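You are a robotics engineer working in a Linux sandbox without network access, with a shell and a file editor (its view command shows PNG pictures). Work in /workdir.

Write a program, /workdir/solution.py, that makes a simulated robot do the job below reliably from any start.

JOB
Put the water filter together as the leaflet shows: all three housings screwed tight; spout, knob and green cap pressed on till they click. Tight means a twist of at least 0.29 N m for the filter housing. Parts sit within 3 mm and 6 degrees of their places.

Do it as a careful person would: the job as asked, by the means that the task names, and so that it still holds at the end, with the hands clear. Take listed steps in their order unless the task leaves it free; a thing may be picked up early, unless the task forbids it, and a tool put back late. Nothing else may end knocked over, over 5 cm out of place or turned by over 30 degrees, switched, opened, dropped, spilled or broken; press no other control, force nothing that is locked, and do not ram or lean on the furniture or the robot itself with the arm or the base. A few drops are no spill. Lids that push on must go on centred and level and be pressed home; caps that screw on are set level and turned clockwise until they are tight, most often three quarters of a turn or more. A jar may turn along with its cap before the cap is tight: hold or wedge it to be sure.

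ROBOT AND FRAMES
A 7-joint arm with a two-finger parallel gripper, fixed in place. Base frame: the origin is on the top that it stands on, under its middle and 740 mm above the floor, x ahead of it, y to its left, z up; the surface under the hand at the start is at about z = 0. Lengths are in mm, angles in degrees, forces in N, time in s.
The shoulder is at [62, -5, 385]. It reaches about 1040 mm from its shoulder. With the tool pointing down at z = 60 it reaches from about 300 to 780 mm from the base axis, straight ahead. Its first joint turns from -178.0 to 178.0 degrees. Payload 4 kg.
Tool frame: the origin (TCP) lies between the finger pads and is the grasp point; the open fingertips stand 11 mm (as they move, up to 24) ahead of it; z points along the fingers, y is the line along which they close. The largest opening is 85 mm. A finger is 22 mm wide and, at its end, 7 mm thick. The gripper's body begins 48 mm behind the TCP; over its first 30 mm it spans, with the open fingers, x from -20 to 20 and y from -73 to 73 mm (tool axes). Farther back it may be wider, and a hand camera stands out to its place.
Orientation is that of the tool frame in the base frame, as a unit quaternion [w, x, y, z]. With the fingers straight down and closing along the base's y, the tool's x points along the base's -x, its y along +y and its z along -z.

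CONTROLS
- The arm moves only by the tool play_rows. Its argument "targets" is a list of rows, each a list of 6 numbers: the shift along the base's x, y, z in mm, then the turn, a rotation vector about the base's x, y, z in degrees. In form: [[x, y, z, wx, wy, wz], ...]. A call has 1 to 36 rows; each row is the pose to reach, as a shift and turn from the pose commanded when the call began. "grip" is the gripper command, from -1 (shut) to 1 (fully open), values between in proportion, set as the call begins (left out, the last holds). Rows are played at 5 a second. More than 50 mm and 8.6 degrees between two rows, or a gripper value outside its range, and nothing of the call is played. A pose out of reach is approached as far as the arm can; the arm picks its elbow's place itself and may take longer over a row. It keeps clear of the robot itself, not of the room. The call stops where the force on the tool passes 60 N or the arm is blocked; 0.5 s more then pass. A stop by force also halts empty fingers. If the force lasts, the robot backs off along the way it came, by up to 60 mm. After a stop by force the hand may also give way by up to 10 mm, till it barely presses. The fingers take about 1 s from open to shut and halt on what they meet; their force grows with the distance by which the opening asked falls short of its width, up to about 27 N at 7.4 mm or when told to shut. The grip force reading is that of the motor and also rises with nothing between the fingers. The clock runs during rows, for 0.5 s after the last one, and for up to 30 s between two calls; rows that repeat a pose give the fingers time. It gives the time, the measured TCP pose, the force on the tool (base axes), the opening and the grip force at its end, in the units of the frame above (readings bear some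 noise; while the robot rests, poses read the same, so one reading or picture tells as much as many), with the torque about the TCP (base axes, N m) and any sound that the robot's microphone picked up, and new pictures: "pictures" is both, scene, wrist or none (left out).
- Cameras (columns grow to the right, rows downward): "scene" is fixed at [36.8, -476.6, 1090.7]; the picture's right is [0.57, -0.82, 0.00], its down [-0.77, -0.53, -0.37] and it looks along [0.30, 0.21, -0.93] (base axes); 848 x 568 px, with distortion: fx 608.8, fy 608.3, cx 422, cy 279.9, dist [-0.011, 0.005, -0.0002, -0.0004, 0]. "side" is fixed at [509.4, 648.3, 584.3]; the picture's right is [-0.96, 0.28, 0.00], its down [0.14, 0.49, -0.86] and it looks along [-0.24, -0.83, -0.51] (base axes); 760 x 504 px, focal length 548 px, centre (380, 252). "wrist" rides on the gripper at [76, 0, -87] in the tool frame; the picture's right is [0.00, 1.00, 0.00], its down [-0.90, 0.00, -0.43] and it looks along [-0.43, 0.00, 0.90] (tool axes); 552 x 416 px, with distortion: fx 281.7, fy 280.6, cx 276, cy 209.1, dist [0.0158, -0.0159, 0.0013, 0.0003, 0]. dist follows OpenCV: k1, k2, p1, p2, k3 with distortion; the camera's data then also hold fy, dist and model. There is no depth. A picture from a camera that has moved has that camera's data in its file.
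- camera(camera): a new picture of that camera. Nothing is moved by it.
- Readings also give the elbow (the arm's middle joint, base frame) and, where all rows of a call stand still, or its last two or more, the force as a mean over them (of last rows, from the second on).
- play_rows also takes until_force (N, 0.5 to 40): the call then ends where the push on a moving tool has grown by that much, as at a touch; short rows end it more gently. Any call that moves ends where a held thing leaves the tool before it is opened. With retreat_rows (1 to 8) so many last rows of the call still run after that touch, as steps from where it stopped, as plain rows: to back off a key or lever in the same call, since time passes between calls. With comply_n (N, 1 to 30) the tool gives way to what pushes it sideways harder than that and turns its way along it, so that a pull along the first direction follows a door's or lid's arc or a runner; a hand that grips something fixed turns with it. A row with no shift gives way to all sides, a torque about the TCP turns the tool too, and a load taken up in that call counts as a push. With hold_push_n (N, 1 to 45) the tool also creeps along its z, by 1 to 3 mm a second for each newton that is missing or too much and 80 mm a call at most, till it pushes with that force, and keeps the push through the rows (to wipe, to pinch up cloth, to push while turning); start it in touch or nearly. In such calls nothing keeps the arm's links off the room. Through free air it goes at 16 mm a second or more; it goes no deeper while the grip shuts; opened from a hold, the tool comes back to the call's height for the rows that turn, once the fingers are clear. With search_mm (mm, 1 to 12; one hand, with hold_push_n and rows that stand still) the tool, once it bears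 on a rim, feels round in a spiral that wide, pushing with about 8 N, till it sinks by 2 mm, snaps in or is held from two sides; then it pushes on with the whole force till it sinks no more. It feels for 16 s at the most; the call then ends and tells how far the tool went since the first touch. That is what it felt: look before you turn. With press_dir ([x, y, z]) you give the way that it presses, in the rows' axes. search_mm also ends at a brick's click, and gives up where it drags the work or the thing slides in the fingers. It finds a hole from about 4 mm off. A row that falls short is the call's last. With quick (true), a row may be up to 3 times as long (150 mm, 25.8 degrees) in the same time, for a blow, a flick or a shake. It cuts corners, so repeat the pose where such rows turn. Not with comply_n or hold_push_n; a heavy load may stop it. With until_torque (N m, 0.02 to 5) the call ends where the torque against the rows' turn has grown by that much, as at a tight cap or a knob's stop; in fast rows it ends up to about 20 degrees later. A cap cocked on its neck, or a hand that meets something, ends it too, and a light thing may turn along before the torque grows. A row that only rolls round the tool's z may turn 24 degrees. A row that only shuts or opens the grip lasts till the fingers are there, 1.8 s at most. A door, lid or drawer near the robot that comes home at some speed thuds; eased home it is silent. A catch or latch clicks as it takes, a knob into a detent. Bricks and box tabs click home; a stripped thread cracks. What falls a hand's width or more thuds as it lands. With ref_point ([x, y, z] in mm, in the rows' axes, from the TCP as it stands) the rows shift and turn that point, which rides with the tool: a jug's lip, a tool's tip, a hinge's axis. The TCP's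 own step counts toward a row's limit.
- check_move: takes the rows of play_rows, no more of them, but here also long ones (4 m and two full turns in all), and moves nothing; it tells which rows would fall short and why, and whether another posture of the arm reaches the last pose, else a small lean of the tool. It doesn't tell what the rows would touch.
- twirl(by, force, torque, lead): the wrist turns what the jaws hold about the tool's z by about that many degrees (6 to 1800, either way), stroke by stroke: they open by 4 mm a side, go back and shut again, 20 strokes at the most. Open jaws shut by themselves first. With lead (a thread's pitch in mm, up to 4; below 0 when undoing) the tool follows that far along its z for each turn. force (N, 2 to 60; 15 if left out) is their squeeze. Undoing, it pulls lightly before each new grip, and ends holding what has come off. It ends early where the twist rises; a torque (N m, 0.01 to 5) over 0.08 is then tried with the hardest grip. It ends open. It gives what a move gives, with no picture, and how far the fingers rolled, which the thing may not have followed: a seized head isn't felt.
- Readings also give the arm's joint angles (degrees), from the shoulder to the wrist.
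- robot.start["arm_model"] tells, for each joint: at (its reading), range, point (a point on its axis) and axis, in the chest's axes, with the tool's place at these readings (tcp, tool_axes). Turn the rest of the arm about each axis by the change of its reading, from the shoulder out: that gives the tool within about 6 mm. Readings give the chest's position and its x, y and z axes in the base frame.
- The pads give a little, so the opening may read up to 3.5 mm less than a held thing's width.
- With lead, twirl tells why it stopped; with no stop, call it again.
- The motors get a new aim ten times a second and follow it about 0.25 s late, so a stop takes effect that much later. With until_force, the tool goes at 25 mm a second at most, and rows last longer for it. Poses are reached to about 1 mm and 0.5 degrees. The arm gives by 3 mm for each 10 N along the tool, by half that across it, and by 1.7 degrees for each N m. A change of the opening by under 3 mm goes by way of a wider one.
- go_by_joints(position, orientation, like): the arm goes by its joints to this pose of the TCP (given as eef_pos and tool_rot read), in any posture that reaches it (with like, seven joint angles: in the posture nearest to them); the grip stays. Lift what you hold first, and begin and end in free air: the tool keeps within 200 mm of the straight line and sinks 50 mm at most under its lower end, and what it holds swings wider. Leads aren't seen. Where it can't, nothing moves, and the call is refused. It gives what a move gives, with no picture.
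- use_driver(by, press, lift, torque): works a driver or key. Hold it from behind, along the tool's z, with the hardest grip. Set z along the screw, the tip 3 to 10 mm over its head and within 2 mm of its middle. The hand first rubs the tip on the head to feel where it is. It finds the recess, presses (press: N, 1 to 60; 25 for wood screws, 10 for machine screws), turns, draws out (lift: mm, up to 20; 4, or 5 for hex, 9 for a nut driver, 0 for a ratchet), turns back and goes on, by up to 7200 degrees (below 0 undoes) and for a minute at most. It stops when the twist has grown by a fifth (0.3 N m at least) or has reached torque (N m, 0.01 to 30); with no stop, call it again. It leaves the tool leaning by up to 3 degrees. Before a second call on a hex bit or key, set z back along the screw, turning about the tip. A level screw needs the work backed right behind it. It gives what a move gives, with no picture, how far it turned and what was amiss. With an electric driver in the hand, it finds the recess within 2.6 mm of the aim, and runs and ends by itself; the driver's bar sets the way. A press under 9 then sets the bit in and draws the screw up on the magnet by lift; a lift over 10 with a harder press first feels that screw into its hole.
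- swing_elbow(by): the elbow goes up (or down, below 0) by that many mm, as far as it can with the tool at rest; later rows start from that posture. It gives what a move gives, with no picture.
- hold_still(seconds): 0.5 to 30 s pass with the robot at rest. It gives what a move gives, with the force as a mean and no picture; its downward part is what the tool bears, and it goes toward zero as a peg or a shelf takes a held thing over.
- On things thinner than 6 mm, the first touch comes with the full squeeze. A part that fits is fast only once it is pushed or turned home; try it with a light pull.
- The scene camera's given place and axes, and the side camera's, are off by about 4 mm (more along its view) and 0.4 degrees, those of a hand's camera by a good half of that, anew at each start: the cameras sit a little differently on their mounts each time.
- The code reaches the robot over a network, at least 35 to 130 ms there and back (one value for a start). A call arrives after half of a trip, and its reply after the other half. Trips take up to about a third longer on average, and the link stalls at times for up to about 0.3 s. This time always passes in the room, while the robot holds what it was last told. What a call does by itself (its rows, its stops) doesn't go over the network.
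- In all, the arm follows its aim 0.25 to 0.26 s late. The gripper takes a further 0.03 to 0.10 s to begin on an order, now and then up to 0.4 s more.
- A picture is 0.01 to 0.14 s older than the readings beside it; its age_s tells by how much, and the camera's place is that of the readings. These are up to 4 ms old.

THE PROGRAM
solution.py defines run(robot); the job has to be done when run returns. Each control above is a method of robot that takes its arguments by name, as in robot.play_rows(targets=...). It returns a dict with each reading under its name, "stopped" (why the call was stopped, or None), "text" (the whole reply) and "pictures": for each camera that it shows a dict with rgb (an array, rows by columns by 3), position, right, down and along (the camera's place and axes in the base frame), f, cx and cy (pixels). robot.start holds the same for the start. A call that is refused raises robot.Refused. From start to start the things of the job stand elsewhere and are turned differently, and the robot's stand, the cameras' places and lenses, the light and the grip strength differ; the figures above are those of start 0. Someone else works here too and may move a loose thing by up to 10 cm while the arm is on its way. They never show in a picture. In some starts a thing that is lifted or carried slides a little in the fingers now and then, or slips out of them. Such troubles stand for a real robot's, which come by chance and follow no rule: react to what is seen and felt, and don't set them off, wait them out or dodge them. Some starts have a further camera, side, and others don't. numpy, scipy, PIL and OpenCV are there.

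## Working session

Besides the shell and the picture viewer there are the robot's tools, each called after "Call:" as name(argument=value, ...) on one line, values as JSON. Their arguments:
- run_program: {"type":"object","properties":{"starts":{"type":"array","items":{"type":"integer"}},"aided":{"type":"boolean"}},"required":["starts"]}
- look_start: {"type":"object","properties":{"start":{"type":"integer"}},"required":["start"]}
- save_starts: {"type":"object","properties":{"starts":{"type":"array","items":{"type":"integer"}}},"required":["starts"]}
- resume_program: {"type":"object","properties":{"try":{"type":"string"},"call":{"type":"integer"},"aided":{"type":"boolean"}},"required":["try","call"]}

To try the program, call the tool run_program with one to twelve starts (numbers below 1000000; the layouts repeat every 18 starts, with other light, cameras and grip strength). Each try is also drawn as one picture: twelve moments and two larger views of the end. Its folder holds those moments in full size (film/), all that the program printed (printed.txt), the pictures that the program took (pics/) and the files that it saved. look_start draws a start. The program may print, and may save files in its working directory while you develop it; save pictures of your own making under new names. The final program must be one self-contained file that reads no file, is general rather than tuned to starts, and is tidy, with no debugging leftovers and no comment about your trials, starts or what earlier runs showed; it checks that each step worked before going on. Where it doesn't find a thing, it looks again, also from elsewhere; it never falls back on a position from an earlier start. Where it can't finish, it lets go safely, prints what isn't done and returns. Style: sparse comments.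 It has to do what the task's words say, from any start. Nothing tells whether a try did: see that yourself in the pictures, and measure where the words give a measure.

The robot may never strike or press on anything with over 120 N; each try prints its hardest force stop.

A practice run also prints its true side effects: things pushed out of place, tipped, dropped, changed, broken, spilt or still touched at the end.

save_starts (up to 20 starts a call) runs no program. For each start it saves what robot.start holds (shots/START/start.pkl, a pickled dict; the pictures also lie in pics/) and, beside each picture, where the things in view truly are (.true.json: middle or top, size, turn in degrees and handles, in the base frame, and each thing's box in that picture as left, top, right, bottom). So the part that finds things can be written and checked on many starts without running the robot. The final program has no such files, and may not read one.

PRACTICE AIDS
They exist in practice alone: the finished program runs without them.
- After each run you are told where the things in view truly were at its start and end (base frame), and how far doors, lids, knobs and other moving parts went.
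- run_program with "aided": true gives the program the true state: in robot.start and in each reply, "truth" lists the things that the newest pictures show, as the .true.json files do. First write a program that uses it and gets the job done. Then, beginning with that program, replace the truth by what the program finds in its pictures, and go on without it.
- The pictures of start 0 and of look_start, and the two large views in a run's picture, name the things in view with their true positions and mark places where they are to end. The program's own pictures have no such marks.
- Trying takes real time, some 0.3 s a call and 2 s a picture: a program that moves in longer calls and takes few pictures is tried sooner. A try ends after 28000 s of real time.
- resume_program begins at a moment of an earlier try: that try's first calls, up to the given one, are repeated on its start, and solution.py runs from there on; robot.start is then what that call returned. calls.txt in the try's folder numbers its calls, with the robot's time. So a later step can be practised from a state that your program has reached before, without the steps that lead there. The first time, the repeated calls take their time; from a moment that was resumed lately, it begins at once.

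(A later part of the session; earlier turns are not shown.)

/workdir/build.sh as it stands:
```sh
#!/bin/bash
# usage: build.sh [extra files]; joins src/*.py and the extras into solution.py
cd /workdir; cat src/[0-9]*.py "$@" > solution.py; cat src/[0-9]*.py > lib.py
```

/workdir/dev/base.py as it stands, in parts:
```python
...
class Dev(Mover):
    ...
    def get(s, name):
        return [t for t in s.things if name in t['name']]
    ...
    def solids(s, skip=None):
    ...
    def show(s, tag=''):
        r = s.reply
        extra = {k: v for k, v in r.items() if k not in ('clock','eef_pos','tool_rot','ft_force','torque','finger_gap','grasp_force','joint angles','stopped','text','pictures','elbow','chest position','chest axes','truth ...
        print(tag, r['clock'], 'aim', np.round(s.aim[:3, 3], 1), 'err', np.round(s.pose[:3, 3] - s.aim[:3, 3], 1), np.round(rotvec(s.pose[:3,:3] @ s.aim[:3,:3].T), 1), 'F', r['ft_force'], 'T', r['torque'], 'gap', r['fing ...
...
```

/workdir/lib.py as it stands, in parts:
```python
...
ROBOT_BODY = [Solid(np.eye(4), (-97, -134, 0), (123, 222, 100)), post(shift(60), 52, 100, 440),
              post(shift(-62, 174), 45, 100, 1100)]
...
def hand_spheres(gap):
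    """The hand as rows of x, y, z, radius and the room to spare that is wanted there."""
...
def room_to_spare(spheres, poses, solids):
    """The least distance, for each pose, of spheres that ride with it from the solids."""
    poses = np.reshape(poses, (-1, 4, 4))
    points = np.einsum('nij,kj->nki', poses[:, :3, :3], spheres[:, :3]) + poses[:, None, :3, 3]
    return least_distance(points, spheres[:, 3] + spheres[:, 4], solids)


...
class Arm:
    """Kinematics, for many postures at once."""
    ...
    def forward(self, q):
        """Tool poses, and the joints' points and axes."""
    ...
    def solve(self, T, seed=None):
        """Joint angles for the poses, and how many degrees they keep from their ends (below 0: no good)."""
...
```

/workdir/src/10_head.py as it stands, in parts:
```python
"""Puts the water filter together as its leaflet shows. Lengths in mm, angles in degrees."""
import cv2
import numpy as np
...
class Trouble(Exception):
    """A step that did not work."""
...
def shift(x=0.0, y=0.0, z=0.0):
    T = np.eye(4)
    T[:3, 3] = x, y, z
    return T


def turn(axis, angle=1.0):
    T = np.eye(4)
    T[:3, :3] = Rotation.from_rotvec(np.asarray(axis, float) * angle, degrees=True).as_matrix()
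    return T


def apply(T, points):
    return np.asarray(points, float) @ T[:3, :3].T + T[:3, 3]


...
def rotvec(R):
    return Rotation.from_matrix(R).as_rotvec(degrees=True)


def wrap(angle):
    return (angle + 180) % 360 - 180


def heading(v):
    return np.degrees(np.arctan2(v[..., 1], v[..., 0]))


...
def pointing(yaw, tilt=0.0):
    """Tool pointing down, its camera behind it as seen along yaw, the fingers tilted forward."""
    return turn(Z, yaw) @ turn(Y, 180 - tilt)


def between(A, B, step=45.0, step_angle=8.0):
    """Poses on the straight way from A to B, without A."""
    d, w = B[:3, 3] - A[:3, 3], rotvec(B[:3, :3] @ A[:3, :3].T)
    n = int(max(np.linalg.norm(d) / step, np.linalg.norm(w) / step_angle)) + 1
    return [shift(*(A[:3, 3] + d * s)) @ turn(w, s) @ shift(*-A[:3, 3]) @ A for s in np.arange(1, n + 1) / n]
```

View /workdir/pics/a.png

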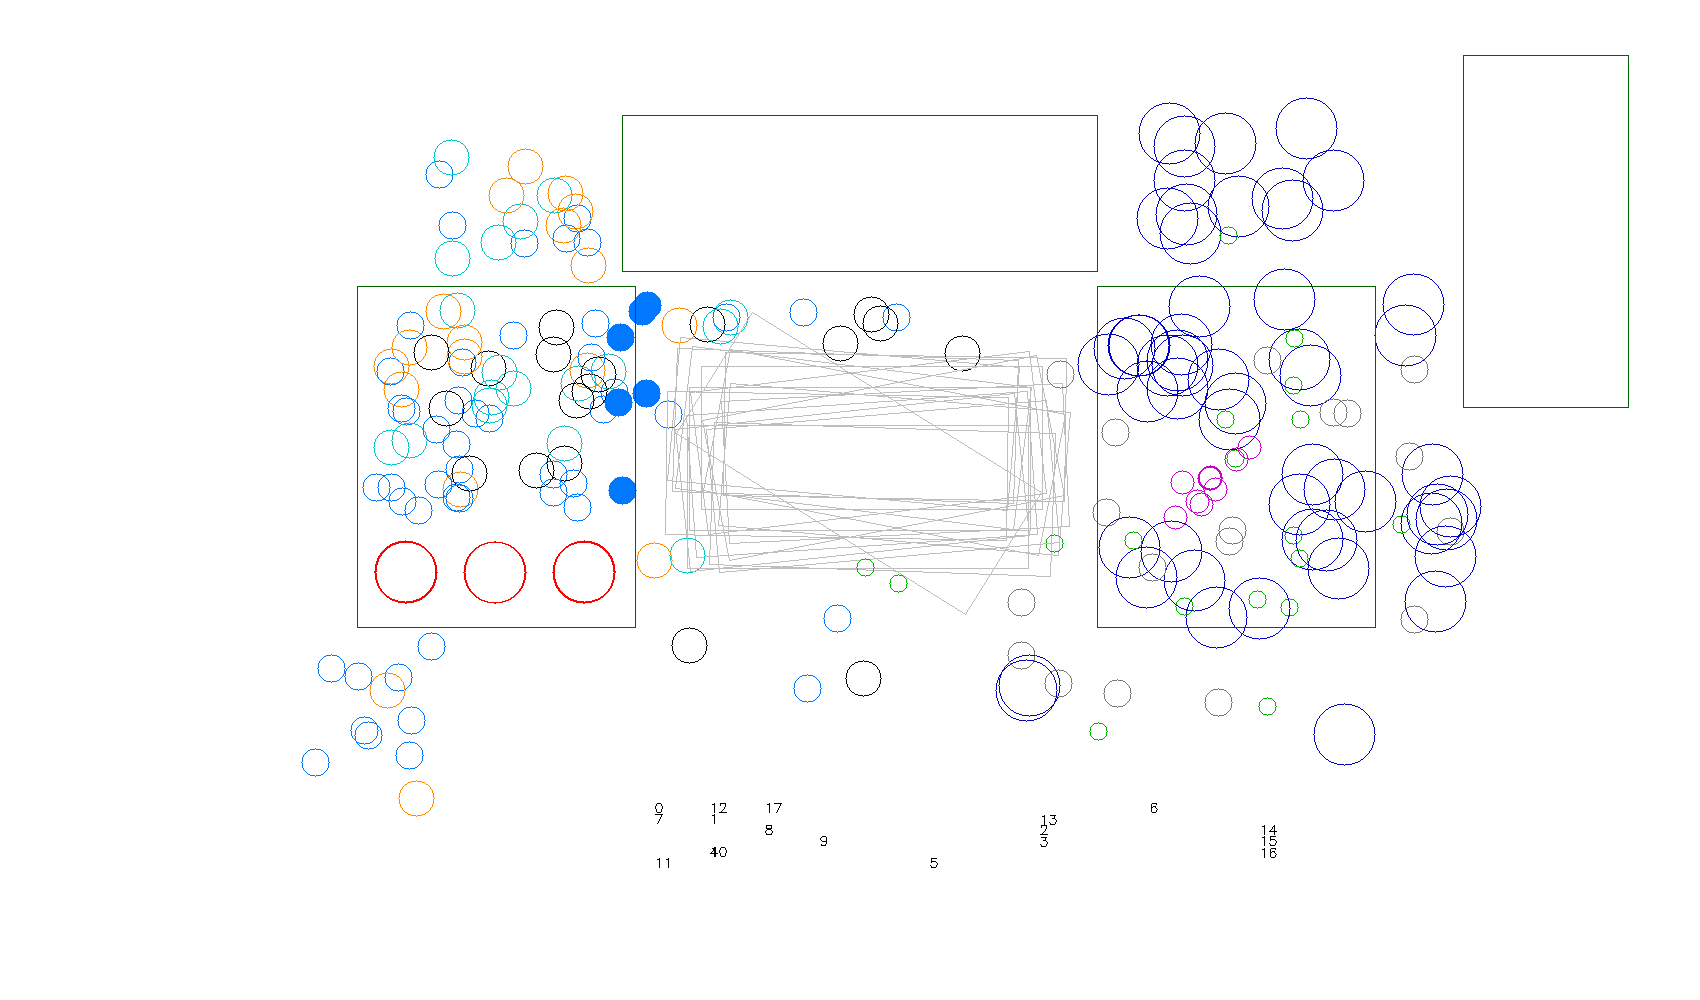

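```bash
cd /workdir; cat > src/30_motion.py <<'E'
# ---------------------------------------------------------------- moving

class Mover:
    """Keeps track of the commanded pose and of what was heard, and finds ways through free air."""

    def __init__(self, robot):
        self.robot = robot
        self.arm = Arm(robot.start)
        self.sounds = []
        self.note(robot.start)
        self.aim = self.pose
        self.opening = self.gap

    def note(self, reply):
        self.reply = reply
        self.stopped = reply['stopped'] or ('out of reach' if 'out of reach' in reply['text'] else '')
        w, *v = reply['tool_rot']
        self.pose = shift(*reply['eef_pos'])
        self.pose[:3, :3] = Rotation.from_quat([*v, w]).as_matrix()
        self.joints = np.array(reply['joint angles'], float)
        self.force = np.array(reply.get('mean force', reply['ft_force']), float)
        self.gap = reply['finger_gap']
        self.sounds += re.findall(r'snap|click|pop|crack|thud', str(reply.get('heard', '')))

    def play(self, poses, opening=None, **options):
        """One call. Tells whether all of its rows were played."""
        rows = [[*(T[:3, 3] - self.aim[:3, 3]), *rotvec(T[:3, :3] @ self.aim[:3, :3].T)] for T in poses]
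        if opening is not None:
            self.opening = float(np.clip(opening, 0, 85))
            options['grip'] = self.opening / 42.5 - 1
        self.note(self.robot.play_rows(targets=np.round(rows, 3).tolist(), pictures='none', **options))
        if "row's line" in self.stopped:
            way = np.array([T for A, B in zip([self.aim] + poses, poses) for T in between(A, B, 0.2, 1)])
            self.aim = way[np.linalg.norm(way[:, :3, 3] - self.pose[:3, 3], axis=1).argmin()]
        else:
            self.aim = self.pose if self.stopped else poses[-1]
        return not self.stopped

    def follow(self, poses, **options):
        for first in range(0, len(poses), 30):
            if not self.play(poses[first:first + 30], **options):
                raise Trouble(f'a move ended early: {self.stopped}')

    def line(self, T, step=30.0, **options):
        self.follow(between(self.aim, T, step), **options)

    def grip(self, opening):
        self.play([self.aim] * 2, opening)

    def touch(self, T, force, step):
        """Goes toward T until the push has grown by force. Tells whether it did."""
        poses = between(self.aim, T, step, 2)
        return not all(self.play(poses[k:k + 36], until_force=force) for k in range(0, len(poses), 36))

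    def settle(self, T, within=0.5):
        """Circles in on T, so that no joint is left sticking short of it."""
        spiral = [shift(*r * np.array([np.cos(a), np.sin(a), 0.4 * np.sin(a / 2)])) @ T
                  for a, r in zip(np.arange(8) * np.pi / 2, np.linspace(1.3, 0.2, 8))]
        for _ in range(4):
            if np.linalg.norm((self.pose - T)[:2, 3]) < within and np.linalg.norm(self.aim - T) < 0.01:
                return
            self.follow(between(self.aim, T, 4, 2) + spiral + [T])

    def swing(self, T, posture):
        x, y, z, w = Rotation.from_matrix(T[:3, :3]).as_quat()
        try:
            self.note(self.robot.go_by_joints(position=T[:3, 3].tolist(), orientation=[w, x, y, z],
                                              like=posture.tolist()))
        except self.robot.Refused:
            poses = [self.aim]
            for via in [*self.arm.forward(joint_way([self.joints, posture], 8))[0][:-1], T]:
                poses += between(poses[-1], via)
            return self.follow(poses[1:])
        self.aim = self.pose if self.stopped else T
        if self.stopped:
            raise Trouble(f'a move ended early: {self.stopped}')

    def plan(self, goal, posture, spheres, solids):
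        """Postures to pass: the shortest of a few routes, straight or over a height, that keeps clear."""
        arm = self.arm
        begin = arm.solve(self.aim, self.joints)[0][0]
        raised = []
        for T, q in ((self.aim, begin), (goal, posture)):
            ups, spare = arm.solve([shift(z=height) @ T for height in (35, 80, 150)], q)
            raised.append([[]] + [[up] for up in ups[spare > -1]])
        middles = [[]]
        for lean, bend in ((30, 112), (16, 105), (8, 100), (22, 88), (0, 118)):
            over = [np.clip([q[0], lean, 0, bend, 0, 180 - lean - bend, q[6] + q[4] * np.cos(np.radians(q[5]))],
                            arm.low, arm.high) for q in (begin, posture)]
            middles += [over, [(over[0] + over[1]) / 2]]
        routes = sorted((np.array([begin, *a, *middle, *b, posture]) for a in raised[0] for b in raised[1]
                         for middle in middles), key=lambda q: (np.abs(np.diff(q, axis=0)).max(1) + 15).sum())

        def room(q):
            return np.minimum(room_to_spare(spheres, arm.forward(q)[0], solids + ROBOT_BODY), arm.room(q, solids))

        ends = room(np.array([begin, posture]))
        best, best_lack = None, 8.0
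        for route in routes:
            way = joint_way(route, 2)
            at = arm.forward(way)[0][:, :3, 3]
            wanted = np.minimum(*(end - 1 + 0.1 * np.linalg.norm(at - T[:3, 3], axis=1)
                                  for end, T in zip(ends, (self.aim, goal))))
            lack = (np.minimum(wanted, 20) - room(way)).max()
            if lack < best_lack:
                best, best_lack = route, lack
            if lack <= 0:
                break
        if best is None:
            raise Trouble('no free way')
        return best

    def travel(self, goal, posture, spheres, solids):
        stops = joint_way(self.plan(goal, posture, spheres, solids), [70, 40, 90, 60, 400, 90, 400])
        for q in stops[:-1]:
            self.swing(self.arm.forward(q)[0][0], q)
        self.swing(goal, posture)


def joint_way(postures, step):
    """Postures on the straight joint moves from one to the next, without the first."""
    counts = (np.abs(np.diff(postures, axis=0)) / step).max(1).astype(int) + 1
    return np.vstack([np.linspace(a, b, n + 1)[1:] for a, b, n in zip(postures, postures[1:], counts)])


E
sed -i 's/^import cv2$/import re\n\nimport cv2/' src/10_head.py
cat > dev/e4.py <<'E'
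def run(robot):
    m = Dev(robot)
    sol = m.solids()
    def pic(tag, cam='wrist'):
        r = robot.camera(camera=cam)
        if not m.log: print(r.keys())
        m.log.append(dict(tag=tag, pose=m.pose.tolist(), gap=m.gap)); json.dump(m.log, open('log.json', 'w'))
    def look(P, dist, tag, want=None, gap=85):
        ray = np.array([-0.26, 0, 0.966]); cands = []; cost = []
        az = heading(P - (60, 0, 0))
        for yaw in range(-180, 180, 15):
            for tilt in (-25, -12, 0, 15, 30):
                for side in (0, 20, -20, 35, -35):
                    cands.append(shift(*P) @ turn(Z, yaw) @ turn(X, side) @ pointing(0, tilt) @ shift(*-(np.array([76, 0, -87]) + ray * dist)))
                    cost.append(abs(tilt + 12) + abs(side) + (0 if want is None else abs(wrap(2 * (yaw - want))) / 4))
        cands = np.array(cands); q, spare = m.arm.solve(cands); ok = spare > 0
        cands, q, cost = cands[ok], q[ok], np.array(cost)[ok] + 0.1 * np.abs(q[ok] - m.joints).max(1)
        room = np.minimum(room_to_spare(hand_spheres(gap), cands, sol + ROBOT_BODY), m.arm.room(q, sol))
        i = (cost + 1e4 * (room < 20)).argmin()
        if room[i] < 20: print('no view', tag); return
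        m.travel(cands[i], q[i], hand_spheres(85), sol); m.show(tag); pic(tag)
    az = heading(m.aim[:3, 3] - (60, 0, 0))
    T = shift(60) @ turn(Z, az) @ shift(300, 0, 330) @ pointing(90)
    m.swing(T, m.arm.solve(T)[0][0]); m.show('home'); pic('home'); pic('scene', 'scene')
    for y in (50, -150, -340, -560, -780):
        look(apply(m.F, (110, y, 0)), 450, 'survey', heading(m.F[:3, 1]))
    for name in ('knob', 'spout', 'sediment', 'carbon'):
        t = m.get(name)[0]
        look(np.array(t['centre'], float), 190 + t['size'][2] * .6, name)
    B = m.T(m.get('base')[0], 40)
    for x in (70, -70):
        look(apply(B, (x, 0, 0)), 210, 'base')
    for t in m.get('stopper'):
        if t['tilt'] > 3:
            look(np.array(t['centre'], float), 190, 'stopper'); look(np.array(t['centre'], float), 190, 'stopper', heading(m.aim[:3, 0]) + 90)
E
./build.sh dev/base.py dev/e4.py
```

```text
(no output)
```

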